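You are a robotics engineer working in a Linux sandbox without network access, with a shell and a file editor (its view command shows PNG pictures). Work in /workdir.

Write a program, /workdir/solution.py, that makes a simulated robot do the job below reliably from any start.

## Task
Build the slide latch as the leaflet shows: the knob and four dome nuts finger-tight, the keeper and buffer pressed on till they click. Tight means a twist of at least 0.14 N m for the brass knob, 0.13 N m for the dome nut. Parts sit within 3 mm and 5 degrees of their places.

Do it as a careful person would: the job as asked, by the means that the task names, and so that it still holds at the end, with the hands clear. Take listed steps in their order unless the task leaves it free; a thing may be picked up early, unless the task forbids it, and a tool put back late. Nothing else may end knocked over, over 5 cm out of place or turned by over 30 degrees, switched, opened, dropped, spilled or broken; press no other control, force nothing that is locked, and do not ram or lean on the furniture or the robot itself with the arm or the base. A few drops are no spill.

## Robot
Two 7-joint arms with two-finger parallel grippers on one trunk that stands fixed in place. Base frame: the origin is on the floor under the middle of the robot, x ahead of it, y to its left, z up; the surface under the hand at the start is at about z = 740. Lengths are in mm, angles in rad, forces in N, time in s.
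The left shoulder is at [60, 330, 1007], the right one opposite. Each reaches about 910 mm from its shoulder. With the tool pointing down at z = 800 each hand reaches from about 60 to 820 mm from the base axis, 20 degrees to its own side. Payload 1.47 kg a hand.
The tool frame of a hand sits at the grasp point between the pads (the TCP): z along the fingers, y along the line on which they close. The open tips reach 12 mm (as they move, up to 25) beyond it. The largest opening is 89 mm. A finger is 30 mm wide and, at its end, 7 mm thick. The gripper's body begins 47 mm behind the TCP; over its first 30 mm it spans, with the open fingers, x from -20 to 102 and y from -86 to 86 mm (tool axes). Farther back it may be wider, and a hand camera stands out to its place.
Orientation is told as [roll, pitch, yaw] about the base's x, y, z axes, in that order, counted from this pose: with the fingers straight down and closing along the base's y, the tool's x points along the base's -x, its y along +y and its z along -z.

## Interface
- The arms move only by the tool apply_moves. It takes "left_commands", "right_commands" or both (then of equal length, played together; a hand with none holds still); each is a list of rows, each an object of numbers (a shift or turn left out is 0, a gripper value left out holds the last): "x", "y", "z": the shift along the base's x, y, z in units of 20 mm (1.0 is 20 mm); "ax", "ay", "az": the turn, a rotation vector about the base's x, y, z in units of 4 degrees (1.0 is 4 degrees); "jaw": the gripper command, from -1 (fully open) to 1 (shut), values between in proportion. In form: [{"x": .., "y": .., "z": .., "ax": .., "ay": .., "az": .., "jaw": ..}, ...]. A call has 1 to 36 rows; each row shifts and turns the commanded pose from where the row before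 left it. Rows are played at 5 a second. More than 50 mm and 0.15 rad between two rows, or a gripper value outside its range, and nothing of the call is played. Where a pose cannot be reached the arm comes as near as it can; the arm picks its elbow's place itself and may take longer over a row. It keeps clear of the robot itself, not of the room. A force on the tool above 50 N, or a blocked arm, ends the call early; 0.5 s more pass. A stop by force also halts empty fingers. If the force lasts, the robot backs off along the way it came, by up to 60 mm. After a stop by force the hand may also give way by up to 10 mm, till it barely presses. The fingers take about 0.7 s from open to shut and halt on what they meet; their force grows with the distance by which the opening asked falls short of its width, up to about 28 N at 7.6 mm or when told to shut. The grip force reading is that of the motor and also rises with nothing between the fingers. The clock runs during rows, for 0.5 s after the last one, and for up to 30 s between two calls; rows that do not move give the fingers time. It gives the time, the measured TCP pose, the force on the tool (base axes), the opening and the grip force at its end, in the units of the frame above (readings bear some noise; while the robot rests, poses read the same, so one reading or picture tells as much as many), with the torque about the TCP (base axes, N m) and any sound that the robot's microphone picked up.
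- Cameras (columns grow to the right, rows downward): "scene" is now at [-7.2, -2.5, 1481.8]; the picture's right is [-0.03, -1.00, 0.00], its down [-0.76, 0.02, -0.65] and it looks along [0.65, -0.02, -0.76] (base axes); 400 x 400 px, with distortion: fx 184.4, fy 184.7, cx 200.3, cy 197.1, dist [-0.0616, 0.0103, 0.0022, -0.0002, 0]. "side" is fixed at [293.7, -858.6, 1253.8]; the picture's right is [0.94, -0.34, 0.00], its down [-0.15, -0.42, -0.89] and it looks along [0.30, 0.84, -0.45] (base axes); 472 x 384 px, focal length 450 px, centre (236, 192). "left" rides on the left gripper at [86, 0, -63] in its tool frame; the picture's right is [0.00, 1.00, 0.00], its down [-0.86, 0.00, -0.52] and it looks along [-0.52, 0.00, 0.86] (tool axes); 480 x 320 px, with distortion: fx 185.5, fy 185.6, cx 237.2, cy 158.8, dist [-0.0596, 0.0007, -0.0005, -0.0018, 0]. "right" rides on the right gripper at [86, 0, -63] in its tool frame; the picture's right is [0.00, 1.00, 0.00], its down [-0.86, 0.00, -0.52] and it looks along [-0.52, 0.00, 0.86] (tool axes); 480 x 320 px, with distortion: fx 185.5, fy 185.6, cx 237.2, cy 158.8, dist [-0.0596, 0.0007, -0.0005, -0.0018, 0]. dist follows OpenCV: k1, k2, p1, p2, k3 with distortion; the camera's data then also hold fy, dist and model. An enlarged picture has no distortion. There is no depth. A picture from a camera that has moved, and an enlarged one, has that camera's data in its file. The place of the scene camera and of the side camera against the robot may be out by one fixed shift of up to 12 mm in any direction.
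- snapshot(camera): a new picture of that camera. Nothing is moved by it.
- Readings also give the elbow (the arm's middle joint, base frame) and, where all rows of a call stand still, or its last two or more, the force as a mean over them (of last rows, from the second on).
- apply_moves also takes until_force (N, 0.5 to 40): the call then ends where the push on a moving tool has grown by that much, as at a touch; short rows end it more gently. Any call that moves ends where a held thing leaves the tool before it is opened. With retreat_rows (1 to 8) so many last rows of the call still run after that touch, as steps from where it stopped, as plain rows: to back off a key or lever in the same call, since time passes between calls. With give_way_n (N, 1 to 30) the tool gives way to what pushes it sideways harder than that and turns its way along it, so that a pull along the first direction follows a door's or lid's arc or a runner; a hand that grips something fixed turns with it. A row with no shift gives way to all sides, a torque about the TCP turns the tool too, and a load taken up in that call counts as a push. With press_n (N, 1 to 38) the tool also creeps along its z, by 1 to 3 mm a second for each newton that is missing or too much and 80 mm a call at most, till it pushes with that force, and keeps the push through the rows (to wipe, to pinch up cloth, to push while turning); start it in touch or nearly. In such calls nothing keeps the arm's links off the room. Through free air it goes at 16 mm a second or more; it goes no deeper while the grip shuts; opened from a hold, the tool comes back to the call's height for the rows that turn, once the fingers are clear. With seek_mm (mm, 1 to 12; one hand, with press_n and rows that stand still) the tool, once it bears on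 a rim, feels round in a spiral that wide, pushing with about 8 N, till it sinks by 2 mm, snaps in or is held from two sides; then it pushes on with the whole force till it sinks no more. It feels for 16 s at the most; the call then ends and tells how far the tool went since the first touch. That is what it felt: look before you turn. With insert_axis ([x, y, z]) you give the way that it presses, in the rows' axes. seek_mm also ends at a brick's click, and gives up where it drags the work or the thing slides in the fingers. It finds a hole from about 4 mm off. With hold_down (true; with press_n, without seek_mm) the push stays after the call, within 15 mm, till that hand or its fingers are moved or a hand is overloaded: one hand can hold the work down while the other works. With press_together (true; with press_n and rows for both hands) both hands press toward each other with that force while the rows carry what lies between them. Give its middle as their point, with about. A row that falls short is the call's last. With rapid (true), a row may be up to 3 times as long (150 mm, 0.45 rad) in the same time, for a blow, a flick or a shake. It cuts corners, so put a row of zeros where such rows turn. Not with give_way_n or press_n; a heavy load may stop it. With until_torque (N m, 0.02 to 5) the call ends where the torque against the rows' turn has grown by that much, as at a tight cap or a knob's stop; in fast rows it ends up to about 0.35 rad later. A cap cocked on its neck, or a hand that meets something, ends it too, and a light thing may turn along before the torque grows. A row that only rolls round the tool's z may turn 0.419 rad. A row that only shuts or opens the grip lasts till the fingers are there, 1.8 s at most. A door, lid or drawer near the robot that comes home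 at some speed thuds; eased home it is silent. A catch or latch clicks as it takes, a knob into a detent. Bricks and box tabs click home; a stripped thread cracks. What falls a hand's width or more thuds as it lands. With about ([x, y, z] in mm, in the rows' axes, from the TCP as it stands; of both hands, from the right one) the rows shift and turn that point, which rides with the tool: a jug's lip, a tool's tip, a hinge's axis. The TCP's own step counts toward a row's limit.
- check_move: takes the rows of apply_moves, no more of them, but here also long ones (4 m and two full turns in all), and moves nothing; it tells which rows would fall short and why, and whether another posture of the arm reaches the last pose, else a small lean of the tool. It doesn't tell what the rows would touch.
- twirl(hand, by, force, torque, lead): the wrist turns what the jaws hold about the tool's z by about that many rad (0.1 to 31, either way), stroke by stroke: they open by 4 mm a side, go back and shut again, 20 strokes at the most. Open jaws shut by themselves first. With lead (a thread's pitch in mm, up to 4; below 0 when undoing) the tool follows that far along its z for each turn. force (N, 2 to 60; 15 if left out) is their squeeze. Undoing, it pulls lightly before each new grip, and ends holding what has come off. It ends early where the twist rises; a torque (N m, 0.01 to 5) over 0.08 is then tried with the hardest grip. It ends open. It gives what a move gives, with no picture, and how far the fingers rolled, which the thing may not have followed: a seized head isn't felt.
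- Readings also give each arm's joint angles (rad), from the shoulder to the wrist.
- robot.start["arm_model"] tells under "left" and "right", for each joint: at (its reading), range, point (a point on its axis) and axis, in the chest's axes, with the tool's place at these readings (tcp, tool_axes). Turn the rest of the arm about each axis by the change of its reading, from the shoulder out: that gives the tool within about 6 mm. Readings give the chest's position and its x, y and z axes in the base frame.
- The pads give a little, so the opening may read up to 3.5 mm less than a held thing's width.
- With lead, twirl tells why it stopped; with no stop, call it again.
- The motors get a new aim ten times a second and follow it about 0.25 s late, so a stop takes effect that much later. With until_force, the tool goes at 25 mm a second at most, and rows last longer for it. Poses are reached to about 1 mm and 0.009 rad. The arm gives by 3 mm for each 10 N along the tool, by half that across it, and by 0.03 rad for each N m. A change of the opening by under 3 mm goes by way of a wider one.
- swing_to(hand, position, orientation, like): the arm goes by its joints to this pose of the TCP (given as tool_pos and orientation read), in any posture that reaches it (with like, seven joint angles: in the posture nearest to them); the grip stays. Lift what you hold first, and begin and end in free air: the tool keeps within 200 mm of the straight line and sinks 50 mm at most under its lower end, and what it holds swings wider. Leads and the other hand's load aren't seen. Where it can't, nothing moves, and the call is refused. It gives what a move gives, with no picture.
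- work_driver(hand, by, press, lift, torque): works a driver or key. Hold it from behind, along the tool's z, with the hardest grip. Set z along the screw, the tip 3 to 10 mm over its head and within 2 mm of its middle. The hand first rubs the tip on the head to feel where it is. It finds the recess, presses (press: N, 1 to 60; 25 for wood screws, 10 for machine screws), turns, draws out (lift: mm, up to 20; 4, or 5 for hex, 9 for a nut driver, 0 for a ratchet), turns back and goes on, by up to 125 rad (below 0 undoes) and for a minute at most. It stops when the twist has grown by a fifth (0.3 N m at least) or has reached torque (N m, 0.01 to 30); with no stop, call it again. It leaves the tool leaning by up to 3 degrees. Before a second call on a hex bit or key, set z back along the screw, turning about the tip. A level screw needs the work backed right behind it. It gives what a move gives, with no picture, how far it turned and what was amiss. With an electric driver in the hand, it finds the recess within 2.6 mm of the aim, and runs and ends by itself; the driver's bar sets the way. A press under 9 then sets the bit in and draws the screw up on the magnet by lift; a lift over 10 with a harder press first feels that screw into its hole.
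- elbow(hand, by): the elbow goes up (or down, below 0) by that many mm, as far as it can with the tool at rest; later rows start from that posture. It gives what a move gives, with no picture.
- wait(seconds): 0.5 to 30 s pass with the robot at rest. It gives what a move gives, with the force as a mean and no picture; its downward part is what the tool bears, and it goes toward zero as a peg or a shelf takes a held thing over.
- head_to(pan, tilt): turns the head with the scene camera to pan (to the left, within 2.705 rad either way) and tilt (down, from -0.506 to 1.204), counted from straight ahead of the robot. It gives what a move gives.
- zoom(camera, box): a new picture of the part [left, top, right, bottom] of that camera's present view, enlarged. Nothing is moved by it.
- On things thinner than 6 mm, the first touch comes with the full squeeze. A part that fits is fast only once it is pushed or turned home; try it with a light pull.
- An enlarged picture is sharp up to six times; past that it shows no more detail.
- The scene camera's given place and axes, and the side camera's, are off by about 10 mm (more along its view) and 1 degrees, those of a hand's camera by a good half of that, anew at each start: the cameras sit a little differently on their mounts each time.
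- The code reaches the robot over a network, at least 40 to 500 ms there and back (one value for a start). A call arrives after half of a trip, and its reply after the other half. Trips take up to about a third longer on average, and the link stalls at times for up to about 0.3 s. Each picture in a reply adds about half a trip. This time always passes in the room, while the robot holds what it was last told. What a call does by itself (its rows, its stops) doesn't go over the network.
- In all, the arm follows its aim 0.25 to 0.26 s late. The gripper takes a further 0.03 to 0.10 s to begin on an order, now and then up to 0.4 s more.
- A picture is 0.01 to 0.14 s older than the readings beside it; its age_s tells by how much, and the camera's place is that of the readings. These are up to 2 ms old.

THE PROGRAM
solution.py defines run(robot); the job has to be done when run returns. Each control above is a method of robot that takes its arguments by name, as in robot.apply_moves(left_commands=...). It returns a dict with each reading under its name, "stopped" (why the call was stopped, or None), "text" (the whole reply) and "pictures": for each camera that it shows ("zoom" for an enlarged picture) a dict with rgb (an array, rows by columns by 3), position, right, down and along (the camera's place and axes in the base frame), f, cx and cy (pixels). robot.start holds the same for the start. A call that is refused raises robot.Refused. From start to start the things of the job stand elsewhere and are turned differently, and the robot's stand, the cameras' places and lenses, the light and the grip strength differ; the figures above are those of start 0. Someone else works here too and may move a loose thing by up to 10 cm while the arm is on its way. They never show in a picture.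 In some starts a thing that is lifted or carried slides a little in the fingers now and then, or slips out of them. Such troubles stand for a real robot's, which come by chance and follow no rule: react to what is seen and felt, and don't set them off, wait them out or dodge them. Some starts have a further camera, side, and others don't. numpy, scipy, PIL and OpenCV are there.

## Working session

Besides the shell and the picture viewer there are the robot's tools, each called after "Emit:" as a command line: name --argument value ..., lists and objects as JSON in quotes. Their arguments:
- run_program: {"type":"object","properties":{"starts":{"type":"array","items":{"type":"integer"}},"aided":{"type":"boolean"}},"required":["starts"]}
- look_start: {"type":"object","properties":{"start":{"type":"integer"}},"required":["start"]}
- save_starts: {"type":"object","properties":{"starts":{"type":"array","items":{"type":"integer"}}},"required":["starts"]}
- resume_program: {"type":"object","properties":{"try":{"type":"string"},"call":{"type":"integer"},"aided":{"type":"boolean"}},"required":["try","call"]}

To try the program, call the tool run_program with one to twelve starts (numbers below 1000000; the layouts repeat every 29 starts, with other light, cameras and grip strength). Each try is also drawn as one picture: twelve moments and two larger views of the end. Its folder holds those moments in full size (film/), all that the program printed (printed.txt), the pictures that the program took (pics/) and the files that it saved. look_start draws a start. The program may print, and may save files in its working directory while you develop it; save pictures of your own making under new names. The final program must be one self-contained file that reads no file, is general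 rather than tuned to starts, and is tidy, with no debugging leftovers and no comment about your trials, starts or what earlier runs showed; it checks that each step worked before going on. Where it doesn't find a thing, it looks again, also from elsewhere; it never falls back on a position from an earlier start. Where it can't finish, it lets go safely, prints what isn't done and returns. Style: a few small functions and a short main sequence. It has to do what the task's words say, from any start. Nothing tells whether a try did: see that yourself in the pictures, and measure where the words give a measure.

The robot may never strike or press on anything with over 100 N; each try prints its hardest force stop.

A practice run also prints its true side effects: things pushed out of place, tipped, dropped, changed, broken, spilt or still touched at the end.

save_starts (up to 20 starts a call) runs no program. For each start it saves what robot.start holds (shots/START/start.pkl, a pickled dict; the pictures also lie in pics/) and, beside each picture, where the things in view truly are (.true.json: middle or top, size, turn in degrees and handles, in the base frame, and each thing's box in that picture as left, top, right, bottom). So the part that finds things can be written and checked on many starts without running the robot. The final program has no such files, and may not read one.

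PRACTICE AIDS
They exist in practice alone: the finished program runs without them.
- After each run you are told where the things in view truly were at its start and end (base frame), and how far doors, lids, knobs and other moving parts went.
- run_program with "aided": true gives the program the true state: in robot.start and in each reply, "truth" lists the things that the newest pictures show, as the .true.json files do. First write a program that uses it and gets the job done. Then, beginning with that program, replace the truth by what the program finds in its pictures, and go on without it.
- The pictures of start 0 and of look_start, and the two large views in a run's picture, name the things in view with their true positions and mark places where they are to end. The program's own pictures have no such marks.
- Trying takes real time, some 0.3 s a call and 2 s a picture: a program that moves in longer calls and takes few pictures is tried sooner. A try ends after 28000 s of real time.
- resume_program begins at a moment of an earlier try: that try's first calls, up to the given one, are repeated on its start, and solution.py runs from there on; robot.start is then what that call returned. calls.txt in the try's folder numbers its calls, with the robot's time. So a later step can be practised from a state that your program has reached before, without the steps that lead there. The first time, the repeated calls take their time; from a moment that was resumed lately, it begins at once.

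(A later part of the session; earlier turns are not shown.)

```bash
cd /workdir; cat dev/src/7_plan.py dev/src/9_main.py
```

```text
# ---------------------------------------------------------------- planning

TILTS = 0, 0.06, 0.12, -0.12, 0.18, 0.24, -0.24, 0.3, 0.36, -0.36, 0.48, 0.6
FIRST_TURN = PI / 6  # by which a thread is started
DETOUR = 3.5  # the cost of setting a part down and taking it up again


@dataclass
class Grip:
    """A hand at a handle, turned about the part's axis and tilted about the line on which the fingers close."""
    arm: Arm
    handle: Handle
    turn: float
    tilt: float
    aside: float = 0  # how far it is shifted along the pads
    play: float = 10  # by how much the open jaws are wider than the handle

    plays = 18, 10, 6

    @property
    def opening(self):
        return min(self.handle.width + self.play, FULL_OPENING)

    @cached_property
    def pose(self):
        """The tool's pose in the frame of the part."""
        height = self.handle.tips + 15 * abs(np.sin(self.tilt))
        aside = np.clip(np.clip(30 * self.tilt, -11, 11) + self.aside, -self.handle.slack, self.handle.slack)
        return (frame(0, 0, height, self.turn + self.handle.yaw + PI / 2)
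                @ frame(-aside, self.handle.offset, pitch=self.tilt) @ DOWN @ frame(z=-tip_depth(self.handle.width)))

    @property
    def hold(self):
        return inv(self.pose)

    def fits(self, opening):
        return abs(opening - self.handle.width) < 2.5

    def lays(self, hold):
        """How the held part may come to lie: (quarter turns short of upright, its turn, its lean as it is let go)."""
        square = frame(yaw=-np.arctan2(hold[1, 1], hold[1, 0]))
        return [(abs(quarter), frame(roll=quarter * PI / 2) @ square, frame(roll=lean))
                for quarter, lean in product((0, 1, -1, 2), (0, 0.25, -0.25))]


@dataclass
class WaistGrip(Grip):
    """A grip on a fallen part, tilted about its waist."""
    waist: float = 0
    depth: float = 0  # how far the tips reach beyond the waist
    askew: float = 0  # by how much the pads will turn the part as it is lifted

    @property
    def plays(self):
        return (23,) if self.askew else (16, 9)

    @cached_property
    def pose(self):
        return (frame(0, 0, self.waist, self.turn, (self.handle in EDGES) * PI / 2 + self.askew)
                @ frame(yaw=self.handle.yaw + PI / 2, pitch=self.tilt) @ DOWN
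                @ frame(self.aside, 0, self.depth - tip_depth(self.handle.width)))

    @property
    def hold(self):
        return inv(replace(self, askew=0).pose)

    def fits(self, opening):
        return -2.5 < opening - self.handle.width < 2.5 + 18 * abs(self.askew)

    def lays(self, hold):
        if self.handle in EDGES:
            return [(0, frame(), frame(pitch=0.95 * np.sign(hold[2, 0])))]
        rolls = (1, -1) if self.handle in BAR.handles else ()
        return super().lays(hold) + [(1, frame(pitch=sign * ON_STUD), frame(pitch=sign * 0.2)) for sign in rolls]


@dataclass
class Pinch(Grip):
    """A grip from above, across a part whichever way, that serves only to bring it into the open."""
    lay: np.ndarray = None  # the part's pose, seen from a level place between the finger tips

    @cached_property
    def pose(self):
        return inv(self.lay) @ frame(pitch=self.tilt) @ DOWN @ frame(z=-tip_depth(self.handle.width))

    def fits(self, opening):
        return 3.5 < opening < self.handle.width + 2.5

    def lays(self, hold):
        return [(2, self.lay, frame())]


class Room:
    """The room that the things on the table leave for a hand."""

    def __init__(self, bench, without=None):
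        heights, self.tried = bench.heights(without), bench.tried
        self.tight, self.ample, self.wide = (cv2.dilate(heights, disc(size)) for size in (3, 9, 25))

    def cost(self, arm, pose, opening):
        """How awkward a pose of the tool is; infinite if it is out of reach or the hand would touch something."""
        points = hand_points(round(opening))
        if not (arm.reaches(pose) and arm.reaches(raised(pose, 25))) or clearance(self.tight, pose, points) < 0:
            return np.inf
        cramped = clearance(self.ample, pose, points) < 0
        across = min(0, arm.sign * pose[1, 3]) / 200
        outward, sideways, _ = carry(frame(yaw=-arm.heading(pose[:3, 3])), pose[:3, 2])
        bent = 3 * (min(outward, 0) ** 2 + sideways ** 2) ** 2
        return (0.6 * cramped + 0.3 * across ** 2 + bent + 0.1 * arm.spin(pose) ** 2
                + 0.4 * (arm.stretch(pose) / REACH) ** 12)

    def grip_cost(self, grip, pose):
        """The same for a grip on a part at this pose, with room for the jaws to shut. A fresh grip is preferred."""
        tool = pose @ grip.pose
        cost = self.cost(grip.arm, tool, grip.opening)
        if cost == np.inf or clearance(self.tight, tool, hand_points(round(grip.handle.width))) < 0:
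            return np.inf
        return cost + 1.2 * sum(norm(shift_between(old, tool)) < 5 and norm(turn_between(old, tool)) < 0.3
                                for old in self.tried)

    def best_turn(self, arm, kind, hold, width, pose):
        """Of all poses of a held part that serve as well as this one, the easiest to bring it to: (cost, pose)."""
        threaded = kind.joint == "thread"
        poses = [pose @ frame(yaw=turn) for turn in (np.arange(12) * FIRST_TURN if threaded else kind.turns)]
        costs = np.array([self.cost(arm, pose @ inv(hold), width + 10) for pose in poses])
        costs = np.maximum(costs, np.roll(costs, threaded))
        return costs.min(), poses[costs.argmin()]


@dataclass
class Plan:
    cost: float
    grip: Grip
    detours: int  # how often the part must be set down on the way to its seat


def plan_pick(arms, room, part, seat):
    """The best way to take a loose part."""
    plan = plan_upright(arms, room, part, seat) if part.upright else plan_rescue(arms, room, part, rescue_grips(part))
    return plan if plan.grip else plan_rescue(arms, room, part, pinches(part))


def plan_upright(arms, room, part, seat):
    kind, best = part.kind, Plan(np.inf, None, 9)
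    for aside, tilt, arm, handle in product((0, 7, -7, 15, -15, 22, -22), TILTS, arms, kind.handles):
        cost = (3 if tilt > 0 else -5) * tilt + 0.12 * abs(aside)
        onward, suits = DETOUR, handle is kind.handles[0] and abs(tilt) < 0.4
        if cost + 0.3 + DETOUR * (not suits) > best.cost:
            continue
        if suits:
            hold = Grip(arm, handle, 0, tilt, aside).hold
            onward = min(onward, room.best_turn(arm, kind, hold, handle.width, seat)[0])
        for turn, play in product(kind.turns, Grip.plays):
            grip = Grip(arm, handle, turn, tilt, aside, play)
            total = cost + room.grip_cost(grip, part.pose) + 5 / (grip.opening - handle.width) + onward
            if total < best.cost:
                best = Plan(total, grip, int(onward >= DETOUR))
    return best


def ways_down(kind, grip, hold):
    """The ways to leave a held part on the table, the best first: (cost, detours left, its pose, the tool's pose).

    Where the hand would touch the table, the part is let go a little above it, or leaning so that it falls back.
    """
    ways, hand = [], hand_points(round(grip.handle.width + grip.handle.play))
    for left, turn, lean in grip.lays(hold):
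        rest, tool = kind.lying(turn, 0, 0, TABLE_Z), kind.lying(lean @ turn, 0, 0, TABLE_Z) @ inv(hold)
        drop = max(-4, TABLE_Z + 1.2 + 4 * abs(tool[2, 1]) - carry(tool, hand)[:, 2].min())
        on_end = kind.size > 50 and abs(rest[2, 1]) > 0.9
        if drop < 14 and not on_end:
            ways.append((2 * DETOUR * left + 0.15 * max(drop, 0) + 3 * abs(lean[2, 1]), left, rest, raised(tool, drop)))
    return sorted(ways, key=lambda way: way[0])


def withdrawn(tool):
    """The pose to which an opened hand must slide so that its lower finger is no longer under the part."""
    return shifted(tool, -55 * tool[2, 1] * tool[:3, 1] * (1, 1, 0))


def rescue_grips(part):
    """The grips from above that suit the way in which a fallen part lies, each with its cost and as yet no arm."""
    kind = part.kind
    handles = [(handle, 0) for handle in kind.handles if handle.width > 10]
    handles += product(EDGES, (0, 0.3, -0.3, 0.6, -0.6)) if kind is BAR else []
    for (handle, askew), turn, tilt in product(handles, kind.turns, np.arange(-31, 32) / 10):
        grip = WaistGrip(None, handle, turn, tilt, waist=kind.waist, askew=askew)
        _, roll, down, _ = (part.pose @ grip.pose)[2]
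        if abs(roll) < 0.45 and down < -0.4 and not (handle in EDGES and abs(tilt) > 0.15):
            span = np.ptp(carry(frame(yaw=-handle.yaw), kind.bounds)[:, 1])
            shallow = 8 if handle in EDGES and not askew else 0
            for aside, depth in product(np.arange(-3, 4) * max(4, span / 7), (2, 3.5, 5, 8, 12)):
                cost = 1.5 * (1 + down) + 2 * abs(roll) + abs(askew) + 2 * (aside / min(span / 2 + 8, 45)) ** 2
                if abs(aside) < 50 and (aside or handle not in EDGES):
                    yield cost + 4 / depth, replace(grip, aside=aside, depth=depth - shallow)


def pinches(part):
    """The pinches that suit a part, each with its cost and as yet no arm."""
    for yaw, aside in product(np.arange(24) * PI / 12, (0, 5, -5, 9, -9, 12, -12)):
        level = frame(*part.middle, yaw)
        points = carry(inv(level) @ part.pose, part.kind.shape.points)
        along = aside * max(1, points[:, 0].max() / 20)
        between = points[np.abs(points[:, 0] - along) < 17]
        (_, left, low), (_, right, top) = between.min(0), between.max(0)
        for rise, tilt in product((1.5, 4, 7, 11, 16, 22), (0, 0.3, -0.3, 0.6, -0.6)):
            if right - left < 82 and rise < (top - low) / 2:
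                tips = level @ frame(along, (left + right) / 2, low + rise + 15 * abs(np.sin(tilt)))
                grip = Pinch(None, Handle(0, right - left, 0, 0), 0, tilt, lay=inv(tips) @ part.pose)
                yield (aside / 12) ** 2 + rise / 8 + 2 * abs(tilt) + np.ptp(points[:, 1]) / 20, grip


def plan_rescue(arms, room, part, grips):
    """The best of these ways to take a part and set it down elsewhere."""
    best = Plan(np.inf, None, 9)
    for cost, grip in sorted(grips, key=lambda option: option[0]):
        if cost + DETOUR < best.cost and carry(grip.hold, part.kind.bounds)[:, 2].min() > -42:
            for onward, left, _, _ in ways_down(part.kind, grip, grip.hold)[:1]:
                for arm, play in product(arms, grip.plays):
                    option = replace(grip, arm=arm, play=play)
                    total = cost + DETOUR + onward + 5 / (option.opening - grip.handle.width)
                    total += room.grip_cost(option, part.pose) if total < best.cost else 0
                    if total < best.cost:
                        best = Plan(total, option, left + 1)
    return best


def free_places(bench, room, part):
    """Turns and shifts that bring a part from the origin to a bare place of the table, the handiest first."""
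    ideal = min(bench.base[0, 3] - 130, 520), bench.base[1, 3] / 2, 0
    table, footprint = morph(bench.table, cv2.MORPH_ERODE, 41), lattice(np.vstack(part.solids), 6)
    for shift in sorted(box(np.arange(-200, 101, 20), np.arange(-300, 301, 20), (0,)), key=norm):
        for yaw in np.arange(8) * PI / 4:
            place = frame(*ideal + shift, yaw)
            if map_values(table, carry(place, footprint)).all() and clearance(room.wide, place, footprint) > -0.1:
                yield place


def plan_spot(arms, bench, load):
    """A free place on the table for the held part, from which it can be taken on: (its pose, the tool's pose)."""
    room, kind, options = Room(bench), load.part.kind, []
    for _, left, rest, tool in ways_down(kind, load.grip, load.hold):
        for place in free_places(bench, room, Part(kind, rest)):
            cost = max(room.cost(load.arm, place @ pose, load.opening) for pose in (tool, withdrawn(tool)))
            if cost < min([option[0] for option in options], default=np.inf) - 0.1:
                further = plan_pick(arms, room, Part(kind, place @ rest), bench.seat(kind)).detours - left
                options.append((cost + DETOUR * max(further, 0), place @ rest, place @ tool))
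                if options[-1][0] < 0.9 or len(options) > 30:
                    break
        if options:
            return min(options, key=lambda option: option[0])[1:]
    raise Trouble(f"there is no room to set the {kind.name} down")


def plan_strokes(arms, room, part):
    """The grip at which strokes round a threaded part begin, and the angle of each stroke."""
    options = []
    for arm, tilt in product(arms, (0, 0.06, 0.12, 0.18, 0.24, 0.3, 0.36)):
        grips = [Grip(arm, part.kind.handles[0], turn, tilt) for turn in np.arange(12) * PI / 6]
        costs = [room.grip_cost(grip, part.pose) for grip in grips]
        for first, count in product(range(0, 12, 2 if part.kind.period else 1), (2, 4, 6, 8)):
            swept = [(first - step) % 12 for step in range(count + 1)]
            spins = [arm.spin(part.pose @ grips[index].pose) for index in swept]
            if (np.diff(spins) < 0).all():
                cost = max(costs[index] for index in swept) + 8 * tilt + 6 / count
                options.append((cost, grips[first], count * PI / 6))
    cost, grip, angle = min(options, key=lambda option: option[0])
    if cost == np.inf:
        raise Trouble(f"no hand can turn the {part.kind.name}")
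    return grip, angle
# ---------------------------------------------------------------- the job

ROUNDS = 12  # the most that one step may take


def in_place(arms, bench, part):
    """Looks whether a liner or the bar is still where it was put, and notes how far the bar has slid."""
    arm, seen = nearest(arms, part.middle[1]), Part(part.kind, part.pose)
    travel(arm, bench, arm.viewpoint(part.middle, 170))
    share = spot(seen, arm.look(part.surroundings(15), bench.solids(part)), 25)
    aside, along, _ = seen.offset(part.pose)
    debug("  in place", part.kind.name, round(share, 2), seen.offset(part.pose))
    if share < 0.5 or abs(aside) > 2.5:
        return False
    if part.kind is BAR:
        part.pose = part.pose @ frame(0, along)
    return True


def centre_bar(arms, bench, knob):
    """Slides the bar by its knob to the middle of its way."""
    bar = bench.built[BAR_STEP]
    for _ in range(4):
        if not in_place(arms, bench, bar):
            raise Trouble("the slide bar is not to be seen")
        knob.pose = shifted(knob.pose, shift_between(knob.pose, bar.pose) * (1, 1, 0))
        gap = shift_between(bar.pose, bench.base) * (1, 1, 0)
        if norm(gap) < 1.2:
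            return
        grip, _ = plan_strokes(arms, Room(bench, knob), knob)
        travel(grip.arm, bench, raised(knob.pose @ grip.pose, HOVER), grip.opening)
        close_on(grip.arm, knob.pose @ grip.pose)
        grip.arm.play(grip.arm.path(shifted(grip.arm.pose, gap), 0.5), until_force=15)
        grip.arm.relax()
        grip.arm.set_jaws(grip.opening)
        grip.arm.move(raised(grip.arm.pose, HOVER), 15)
    raise Trouble("the slide bar does not go to the middle")


def confirm(arms, bench, part):
    """Makes sure that the part is on its seat, and counts its step as done."""
    seat, arm = bench.seat(part.kind), min(arms, key=lambda arm: arm.parked)
    view = arm.look(part.surroundings(10), bench.solids(part))
    pose, share = refine(part.kind.shape, [view], part.pose, (1, 1, 1, 0.01, 0.01, 0.03))
    debug("  seen", round(share, 2), (pose - part.pose)[:3, 3], 1000 * turn_between(part.pose, pose))
    if not (share > 0.6 and Part(part.kind, pose).seated(seat) or examine(arms, bench, part) and part.seated(seat)):
        raise Trouble(f"the {part.kind.name} is not on its seat")
    bench.build_in(part)


def review(arms, bench):
    """Compares the base with its picture from before the step, and finds out what has changed."""
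    view = overview(arms, bench)
    bench.picture = bench.picture or view
    places = changes(bench.picture, view, bench.fixed())
    debug("  changes", np.round(places))
    for part in bench.aloft:
        examine(arms, bench, part)
    for x, y, z in places[:3]:
        if not any(part.covers((x, y, z), 25) for part in bench.loose):
            if not examine(arms, bench, Part(bench.wanted, bench.wanted.lying(frame(), x, y, PLATE_Z))):
                bench.oddities.append(np.array([x, y]))
    if places and bench.todo[0] <= BAR_STEP + 1 and not bench.aloft:
        for step in [BAR_STEP] if BAR_STEP in bench.built else list(bench.built):
            if not in_place(arms, bench, bench.built[step]):
                bench.mishaps.setdefault(STEPS[step][0], []).append(bench.built[step].middle[:2])
                examine(arms, bench, bench.built.pop(step))


def advance(arms, bench):
    """Takes what lies on the base, or else the next part, and fits it if its grip suits; if not, sets it aside."""
    kind = bench.wanted
    if kind is KNOB:
        in_place(arms, bench, bench.built[BAR_STEP])
    part = max(bench.aloft, key=lambda part: part.middle[2]) if bench.aloft else find(arms, bench, kind)
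    if part.kind is kind and kind.joint == "loose" and part.seated(bench.seat(kind)):
        return bench.build_in(part)
    plan = approach(arms, bench, part)
    load = take(bench, part, plan)
    if part.aloft and not load.comes_free():
        load.release(bench, part.pose)
        if not part.seated(bench.seat(part.kind), part.kind.entry):
            raise Trouble(f"the {part.kind.name} is stuck")
        part.pose = frame(*bench.seat(kind)[:3, 3], yaw_of(part.pose))
    elif plan.detours or part.kind is not kind:
        return set_aside(arms, bench, load)
    else:
        join(bench, load)
    if kind.joint == "thread":
        tighten(arms, bench, part)
    if kind is KNOB:
        centre_bar(arms, bench, part)
    confirm(arms, bench, part)


def let_go(arms, bench):
    """Sets down what a hand still holds, on a free place if it can, and opens the hands."""
    for arm in arms:
        arm.relax()
        with suppress(Trouble):
            if arm.laden and arm.load.comes_free():
                set_aside(arms, bench, arm.load)
        if arm.laden:
            arm.feel(raised(arm.pose, TABLE_Z - arm.pose[2, 3]), 4)
            arm.load.release(bench)
        elif not arm.parked:
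            arm.load = None
            arm.set_jaws(min(arm.opening + 10, FULL_OPENING))


def recover(arms, bench):
    """Frees the hands and looks over the table where they were."""
    places = [arm.pose[:2, 3] for arm in arms if not arm.parked]
    let_go(arms, bench)
    for place in places:
        bench.mishaps.setdefault(bench.wanted, []).append(place)
        look_down(arms, bench, *place, 300)


def assemble(arms, bench):
    """Goes through the steps; after a trouble it looks afresh how things lie, and goes on from there."""
    rounds, troubled = [0] * len(STEPS), False
    while bench.todo:
        rounds[bench.todo[0]] += 1
        if max(rounds) > ROUNDS:
            raise Trouble(f"the {bench.wanted.name} could not be fitted")
        debug("STEP", bench.todo[0], bench.wanted.name, "round", rounds[bench.todo[0]], "t", arms[0].link.state["clock"])
        try:
            if troubled:
                recover(arms, bench)
            review(arms, bench)
            advance(arms, bench)
            troubled = False
        except SETBACKS as trouble:
            print(f"Trouble: {trouble}.")
            troubled = True


def set_up(arms):
    """Finds the base, sets both hands' cameras against it and looks over the table."""
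    right, left = arms
    left.move(left.rest)
    bench = Bench(calibrate(right, find_base(right), 10))
    park(right, bench)
    calibrate(left, bench.base, 0.05)
    debug("base", bench.base[:3, 3], 1000 * (yaw_of(bench.base) + PI / 2))
    survey(arms, bench, (270, 50, -170), (60, -160), 340)
    return bench


def run(robot):
    arms, bench = Link(robot).arms, None
    try:
        bench = retried(set_up, arms)
        try:
            assemble(arms, bench)
            retried(centre_bar, arms, bench, bench.built[KNOB_STEP])
        finally:
            let_go(arms, bench)
            for arm in arms:
                park(arm, bench)
    except SETBACKS as trouble:
        todo = bench.todo if bench else range(len(STEPS))
        print(f"Stopped, since {trouble}. Not fitted: {', '.join(STEPS[step][0].name for step in todo) or 'nothing'}.")
```

```bash
cd /workdir; cat dev/src/8_handling.py
```

```text
# ---------------------------------------------------------------- moving and looking about

def travel(arm, bench, target, opening=None):
    """Takes the hand and its load to the target, above all that stands in the way."""
    for other in arm.link.arms:
        if other is not arm:
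            park(other, bench)
    if arm.locked:
        arm.play(arm.path(raised(arm.pose, 60), 10))
        arm.untangle()
    points, gap, step = hand_points(round(opening or arm.opening)), 35, 35
    if arm.load:
        points, gap, step = np.vstack([points, carry(arm.load.hold, lattice(arm.load.part.kind.bounds, 6))]), 18, 20
    heights = Room(bench).wide
    poses = [arm.pose] + arm.path(target, step)
    needs = np.array([pose[2, 3] + max(0, gap - clearance(heights, pose, points)) for pose in poses])
    apart = np.abs(np.arange(len(poses)) - np.arange(len(poses))[:, None])
    levels = (needs - 0.8 * step * np.maximum(apart - 1, 0)).max(1)
    way = [raised(pose, level - pose[2, 3]) for pose, level in zip(poses, levels)]
    down = [raised(target, height) for height in np.arange(0, levels[-1] - target[2, 3], 0.8 * step)[::-1]]
    arm.follow([arm.drawn_in(pose) for pose in arm.path(way[0], step) + way[1:] + down], opening)


def park(arm, bench):
    if not arm.parked:
        travel(arm, bench, arm.rest)
    if arm.tangled:
        arm.untangle()


def nearest(arms, y):
    return min(arms, key=lambda arm: abs(y - arm.shoulder[1]))


def hover(arms, bench, x, y, z):
    """Brings a hand's camera to this place, looking down; gives the arm and the pose meant for it."""
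    arm, pose = nearest(arms, y), frame(yaw=PI, pitch=0.35) @ DOWN
    pose[:3, 3] = (max(x, 350), y, z) - (pose @ arm.mount)[:3, 3]
    if arm.tangled:
        park(arm, bench)
    travel(arm, bench, pose, 60)
    return arm, pose


def look_down(arms, bench, x, y, height=340):
    """Scans the table around a place from above."""
    arm, _ = hover(arms, bench, x, y, TABLE_Z + height)
    bench.scan(arm.look(carry(arm.pose @ arm.mount, box((-70, 70), (-80, 20), (100,))), bench.fixed()))


def survey(arms, bench, columns, rows, height):
    for index, column in enumerate(columns):
        for row in rows[::(-1) ** index]:
            look_down(arms, bench, bench.base[0, 3] + row, bench.base[1, 3] + column, height)
    debug("survey", [(part.kind.name, *part.pose[:2, 3].round().astype(int).tolist()) for part in bench.loose])


def overview(arms, bench):
    """A picture of the whole base, always from the same place."""
    arm, pose = hover(arms, bench, *raised(bench.base, 240)[:3, 3])
    arm.settle(pose, 1)
    return arm.look(carry(bench.base, box((-160, 160), (-70, 70), (0,))))


def look_around(arms, bench, part):
    """Close views of a part's place from three sides."""
    point, size = part.middle, part.kind.size
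    arm, heights = nearest(arms, point[1]), Room(bench).wide
    around = point + box(*[(-0.5 * size - 18, 0.5 * size + 18)] * 2, (0,))
    others = [other for other in bench.loose if other is not part and norm(other.middle - point) > 15]
    views = []
    for spin in (-1.7, 0, 1.7):
        poses = (arm.viewpoint(point, distance + size / 3, spin, -0.1) for distance in (150, 190, 240, 300))
        pose = next((pose for pose in poses if clearance(heights, pose, hand_points(FULL_OPENING)) > 20), None)
        if pose is not None:
            travel(arm, bench, pose, FULL_OPENING)
            views.append(arm.look(around, sum((other.solids for other in others), bench.fixed())))
    return views


def examine(arms, bench, part):
    """Looks closely how a part lies near its place, and notes that; tells whether it is there."""
    views, place = look_around(arms, bench, part), part.middle[:2]
    bench.forget(part)
    share = identify(part, views, bench.fixed()) if views else 0
    debug("  examined", part.kind.name, round(share, 2), part.middle, "tilt", round(np.degrees(tilt_of(part.pose))))
    if share < 0.67:
        bench.searched.append(place)
        return False
    if tilt_of(part.pose) < 0.1 and part.pose[2, 3] < TABLE_Z + 2:
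        part.pose = frame(*part.pose[:2, 3], TABLE_Z, yaw_of(part.pose))
    bench.add(part)
    return True


def find(arms, bench, kind):
    """The loose part of this kind to take next. If none is known, it looks at what else lies about, then all over."""
    def cost(part):
        return plan_pick(arms, Room(bench, part), part, bench.seat(kind)).cost

    for thorough in (False, True):
        if thorough:
            survey(arms, bench, (-260, -100, 60, 220, 380), (110, -50, -210), 290)
        for part in sorted((part for part in bench.loose if part.kind is kind), key=cost):
            if kind not in bench.mishaps or examine(arms, bench, part):
                return part
        for x, y in bench.strays(kind, thorough):
            part = Part(kind, kind.lying(frame(), x, y, TABLE_Z))
            if examine(arms, bench, part):
                return part
    raise Trouble(f"no {kind.name} is to be seen")


# ---------------------------------------------------------------- taking and leaving parts

HOVER = 40


class Load:
    """A part that a hand has just closed on, and its pose in the tool frame."""

    def __init__(self, part, grip):
        self.part, self.grip, self.arm, self.hold = part, grip, grip.arm, grip.hold
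        self.width = self.arm.opening
        self.opening = min(max(self.width, grip.handle.width) + grip.handle.play, FULL_OPENING)  # to let go
        self.share = 0.0  # how much of its edges showed when it was taken

    @property
    def pose(self):
        return self.arm.pose @ self.hold

    @property
    def held(self):
        return self.arm.opening > 2

    def tool_for(self, pose):
        return pose @ inv(self.hold)

    def check(self):
        if not self.held:
            raise Trouble(f"the {self.part.kind.name} has left the fingers")

    def look(self, bench):
        """Looks whether the part has slid between the pads."""
        kind = self.part.kind
        view = self.arm.look(Part(kind, self.pose).surroundings(10), bench.solids())
        self.check()
        tool, pivot = self.arm.pose, frame(z=tip_depth(self.width) - 4)

        def slid(x):
            return pivot @ nudge(x) @ inv(pivot) @ self.hold

        options = []
        for drop in (0, 2.5, 5):
            start = np.array([0, 0, drop, 0, 0, 0])
            x, share = fit(kind.shape, [view], lambda x, _: tool @ slid(start + x), (0.2, 0.2, 1, 0.003, 0.03, 0.003),
                           (1.5, 1, 1, 0.7, 0.5, 0.5))
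            options.append((share - 0.06 * (drop > 0) - 0.01 * drop, slid(start + x)))
        share, hold = max(options, key=lambda option: option[0])
        debug("  in hand", round(share, 2), round(self.share, 2), (hold - self.hold)[:3, 3], 1000 * turn_between(self.hold, hold))
        if share < min(0.5, 0.7 * self.share):
            raise Trouble(f"the {kind.name} sits askew in the fingers")
        self.hold = hold

    def bring(self, bench, pose, height):
        """Carries the part to this height over the pose, or one that looks the same; gives that pose."""
        room = Room(bench)
        for _ in range(3):
            cost, pose = room.best_turn(self.arm, self.part.kind, self.hold, self.width, pose)
            if cost == np.inf:
                break
            hold = self.hold
            travel(self.arm, bench, self.tool_for(raised(pose, height)))
            self.look(bench)
            if norm(shift_between(hold, self.hold)) < 1.5 and norm(turn_between(hold, self.hold)) < 0.04:
                return pose
        raise Trouble(f"the {self.part.kind.name} cannot be put down as it is held")

    def comes_free(self):
        """Lifts the part gently off whatever it lies on; tells whether it came."""
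        return not holds(self.arm, 9) and not self.arm.feel(raised(self.arm.pose, 28), 9, 3)

    def release(self, bench, pose=None):
        """Lets go, and notes that the part now lies at this pose, or else where it was held."""
        self.arm.relax()
        self.part.pose = self.pose if pose is None else pose
        bench.add(self.part)
        self.arm.set_jaws(self.opening)
        self.arm.load = None
        if abs(self.arm.pose[2, 1]) > 0.3:
            self.arm.feel(withdrawn(self.arm.pose), 8, 4)
        self.arm.move(raised(self.arm.pose, HOVER), 15)


def holds(arm, force=5):
    """Tries a light pull."""
    arm.relax(1.5)
    start = arm.pose
    stopped = arm.feel(raised(start, 8), force, 0.6)
    debug("  pull", stopped, shift_between(start, arm.pose), arm.read("contact_force"), arm.link.sounds[-2:])
    return stopped or shift_between(start, arm.pose)[2] < 3.5


def approach(arms, bench, part):
    """Brings a hand over the part and looks till the part is seen twice in one place; gives the plan."""
    kind, room = part.kind, Room(bench, part)
    plan = plan_pick(arms, room, part, bench.seat(kind))
    for looks in range(5):
        if plan.cost == np.inf:
            raise Trouble(f"no hand can get at the {kind.name}")
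        arm, before = plan.grip.arm, part.pose
        if arm.tangled and not looks:
            park(arm, bench)
        travel(arm, bench, raised(part.pose @ plan.grip.pose, HOVER), plan.grip.opening)
        if not part.upright:
            return plan
        share = spot(part, arm.look(part.surroundings(14), bench.solids(part)))
        debug("  spot", kind.name, arm.side, part.pose[:2, 3], round(share, 2), (part.pose - before)[:2, 3], round(yaw_of(inv(before) @ part.pose), 2), 'tilt', plan.grip.tilt, 'cost', round(plan.cost, 1))
        if share < 0.5:
            bench.forget(part)
            raise Trouble(f"the {kind.name} is not where it was")
        if room.grip_cost(plan.grip, part.pose) > room.grip_cost(plan.grip, before) + 0.5:
            plan = plan_pick(arms, room, part, bench.seat(kind))
        elif looks and norm(shift_between(before, part.pose)) < 1.5:
            return plan
    raise Trouble(f"the {kind.name} does not lie still")


def close_on(arm, target):
    """Lowers the open hand from just above the target, and shuts it there."""
    arm.settle(raised(target, min(HOVER, arm.pose[2, 3] - target[2, 3])), 1.2)
    if arm.feel(raised(target, 2), 5, 3):
        raise Trouble("something is in the fingers' way")
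    arm.settle(target, 0.8)
    arm.set_jaws(0)


def take(bench, part, plan):
    """Takes the part, from just above it. If it is to go straight to its seat, looks just how it is held."""
    grip, arm = plan.grip, plan.grip.arm
    bench.tried.append(part.pose @ grip.pose)
    close_on(arm, part.pose @ grip.pose)
    debug("  closed", arm.opening, round(grip.handle.width, 1), round(grip.tilt, 2), round(tilt_of(arm.pose @ DOWN), 2), type(grip).__name__)
    if not grip.fits(arm.opening):
        raise Trouble(f"the fingers missed the {part.kind.name}")
    load = Load(part, grip)
    if not plan.detours:
        part.pose = frame(*part.pose[:3, 3], yaw_of(load.pose))
        load.share = spot(part, arm.look(part.surroundings(10), bench.solids(part)), 8, 0)
        debug("  taken", arm.opening, arm.read("finger_force"), round(load.share, 2), (inv(arm.pose) @ part.pose - inv(grip.pose))[:3, 3])
        load.hold = inv(arm.pose) @ part.pose
        if load.share < 0.5:
            raise Trouble(f"the {part.kind.name} is not between the pads as it should be")
    bench.forget(part)
    arm.load = load
    return load


def set_aside(arms, bench, load):
    """Sets the part down on a free place of the table, as near to upright as its grip allows."""
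    place, tool = plan_spot(arms, bench, load)
    debug("  aside", place[:2, 3], "drop", round(Part(load.part.kind, tool @ load.hold).middle[2] - Part(load.part.kind, place).middle[2], 1), "tilt", round(np.degrees(tilt_of(place))), round(np.degrees(tilt_of(tool @ load.hold))), "hand", round(tilt_of(tool @ DOWN), 2))
    travel(load.arm, bench, raised(tool, 16))
    load.check()
    load.arm.feel(tool, 4)
    load.release(bench, place)


# ---------------------------------------------------------------- joining

def lower(load, seat, force=5):
    """Lowers the part till it meets something; gives its height over the seat."""
    load.arm.feel(raised(load.arm.pose, seat[2, 3] - load.pose[2, 3] - 2 - force / 3), force, 1)
    load.check()
    debug("  lower", force, (load.pose - seat)[:3, 3], load.arm.read("contact_force"), load.arm.link.sounds[-1:])
    return load.pose[2, 3] - seat[2, 3]


def seek(load):
    """Feels round for the hole, with the part bearing on its rim."""
    load.arm.play([load.arm.pose], press_n=9, seek_mm=3, insert_axis=PLUMB)
    debug("  seek")
    load.arm.relax()


def drop_in(load, seat):
    if lower(load, seat) < 1.3:
        return True
    seek(load)
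    return lower(load, seat) < 1.6


def start_thread(load, seat):
    lower(load, seat, 4)
    turns = [turned(load.arm.pose, load.pose[:3, 3], (0, 0, -turn)) for turn in np.linspace(0, FIRST_TURN, 6)]
    load.arm.play(turns, press_n=4, insert_axis=PLUMB)
    debug("  turned", (load.pose - seat)[:3, 3], load.arm.read("contact_force"))
    return holds(load.arm)


def click_in(load, seat):
    sounds = load.arm.link.sounds
    for force in (5, 9, 12, 15):
        if "snap" not in sounds[-1:] and lower(load, seat, force) > 3 and force == 12:
            seek(load)
    return holds(load.arm) and "snap" in sounds[-1:]


JOINTS = {"loose": drop_in, "thread": start_thread, "snap": click_in}


def join(bench, load):
    """Puts the part on its seat and lets go."""
    kind, arm = load.part.kind, load.arm
    arm.link.sounds.clear()
    for _ in range(3):
        seat = load.bring(bench, bench.seat(kind), kind.entry + 8)
        arm.move(load.tool_for(raised(seat, kind.entry)), 5)
        arm.settle(load.tool_for(raised(seat, kind.entry)), 0.6)
        if JOINTS[kind.joint](load, seat):
            load.release(bench, frame(*seat[:3, 3], yaw_of(load.pose)))
            return
        arm.move(raised(arm.pose, kind.entry + 8), 5)
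    raise Trouble(f"the {kind.name} does not go onto its seat")


# ---------------------------------------------------------------- screwing

TIGHT = 0.18  # N m


class Stroke:
    """A hand's way round the axis of a threaded part."""

    def __init__(self, grip, part, angle):
        self.grip, self.arm, self.angle = grip, grip.arm, angle
        self.axis, self.start = part.pose[:3, 3], part.pose @ grip.pose

    @property
    def done(self):
        return wrap(yaw_of(self.start @ DOWN) - yaw_of(self.arm.pose @ DOWN) - self.angle / 2) + self.angle / 2

    def arc(self, end, step):
        turns = np.linspace(self.done, end, int(abs(end - self.done) / step) + 2)[1:]
        return [turned(self.start, self.axis, (0, 0, -turn)) for turn in turns]

    def twist(self):
        """The torque in N m with which the hand tightens the part."""
        lever = (self.arm.pose[:3, 3] - self.axis) / 1000
        return (self.arm.read("ft_torque") + np.cross(lever, self.arm.read("contact_force")))[2]

    def regrip(self):
        self.arm.play(self.arc(0, 0.35) + [self.start] * 2 + [0], rapid=True)

    def turn(self):
        """Turns the part to the end of the stroke, or till it is tight, and lets go; tells whether it is tight."""
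        for _ in range(4):
            way = self.arc(self.angle, 0.3)
            if not self.arm.play(way + way[-1:] * 2 + [self.grip.opening], until_torque=0.15, rapid=True):
                return False
            tight = self.creep()
            if tight or self.done > self.angle - 0.05:
                break
        self.arm.set_jaws(self.grip.opening)
        return tight

    def creep(self):
        """Turns on bit by bit while the twist grows; tells whether it has got up to TIGHT."""
        twists = []
        while self.done < self.angle + 0.5 and len(twists) < 16 and (len(twists) < 5 or np.mean(twists[-3:]) > 0.04):
            self.arm.play(self.arc(self.done + 0.045, 1))
            twists.append(self.twist())
            if len(twists) > 2 and np.mean(twists[-3:]) > TIGHT:
                debug("  creep", round(self.done, 2), np.array(twists), self.arm.opening)
                return True
        debug("  creep in vain", round(self.done, 2), np.array(twists), self.arm.opening)
        return False


def tighten(arms, bench, part):
    """Runs a started nut or knob down its thread, stroke by stroke, till it is tight."""
    grip, angle = plan_strokes(arms, Room(bench, part), part)
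    arm, stroke = grip.arm, Stroke(grip, part, angle)
    debug("  strokes", arm.side, grip.tilt, round(np.degrees(angle)))
    travel(arm, bench, raised(stroke.start, HOVER), grip.opening)
    close_on(arm, stroke.start)
    for _ in range(int(7 * 2 * PI / angle)):
        if abs(arm.opening - grip.handle.width) > 3.2:
            raise Trouble(f"the fingers missed the {part.kind.name}")
        debug("    stroke", _, arm.opening, arm.read("contact_force"), (arm.pose - stroke.start)[:3, 3])
        tight = stroke.turn()
        part.pose = frame(*stroke.axis, yaw_of(arm.pose @ inv(grip.pose)))
        if tight:
            debug("  tight after", round((_ * angle + stroke.done) / 2 / PI, 2), "turns")
            arm.move(raised(arm.pose, HOVER), 15)
            return
        stroke.regrip()
    raise Trouble(f"the {part.kind.name} does not come tight")
```

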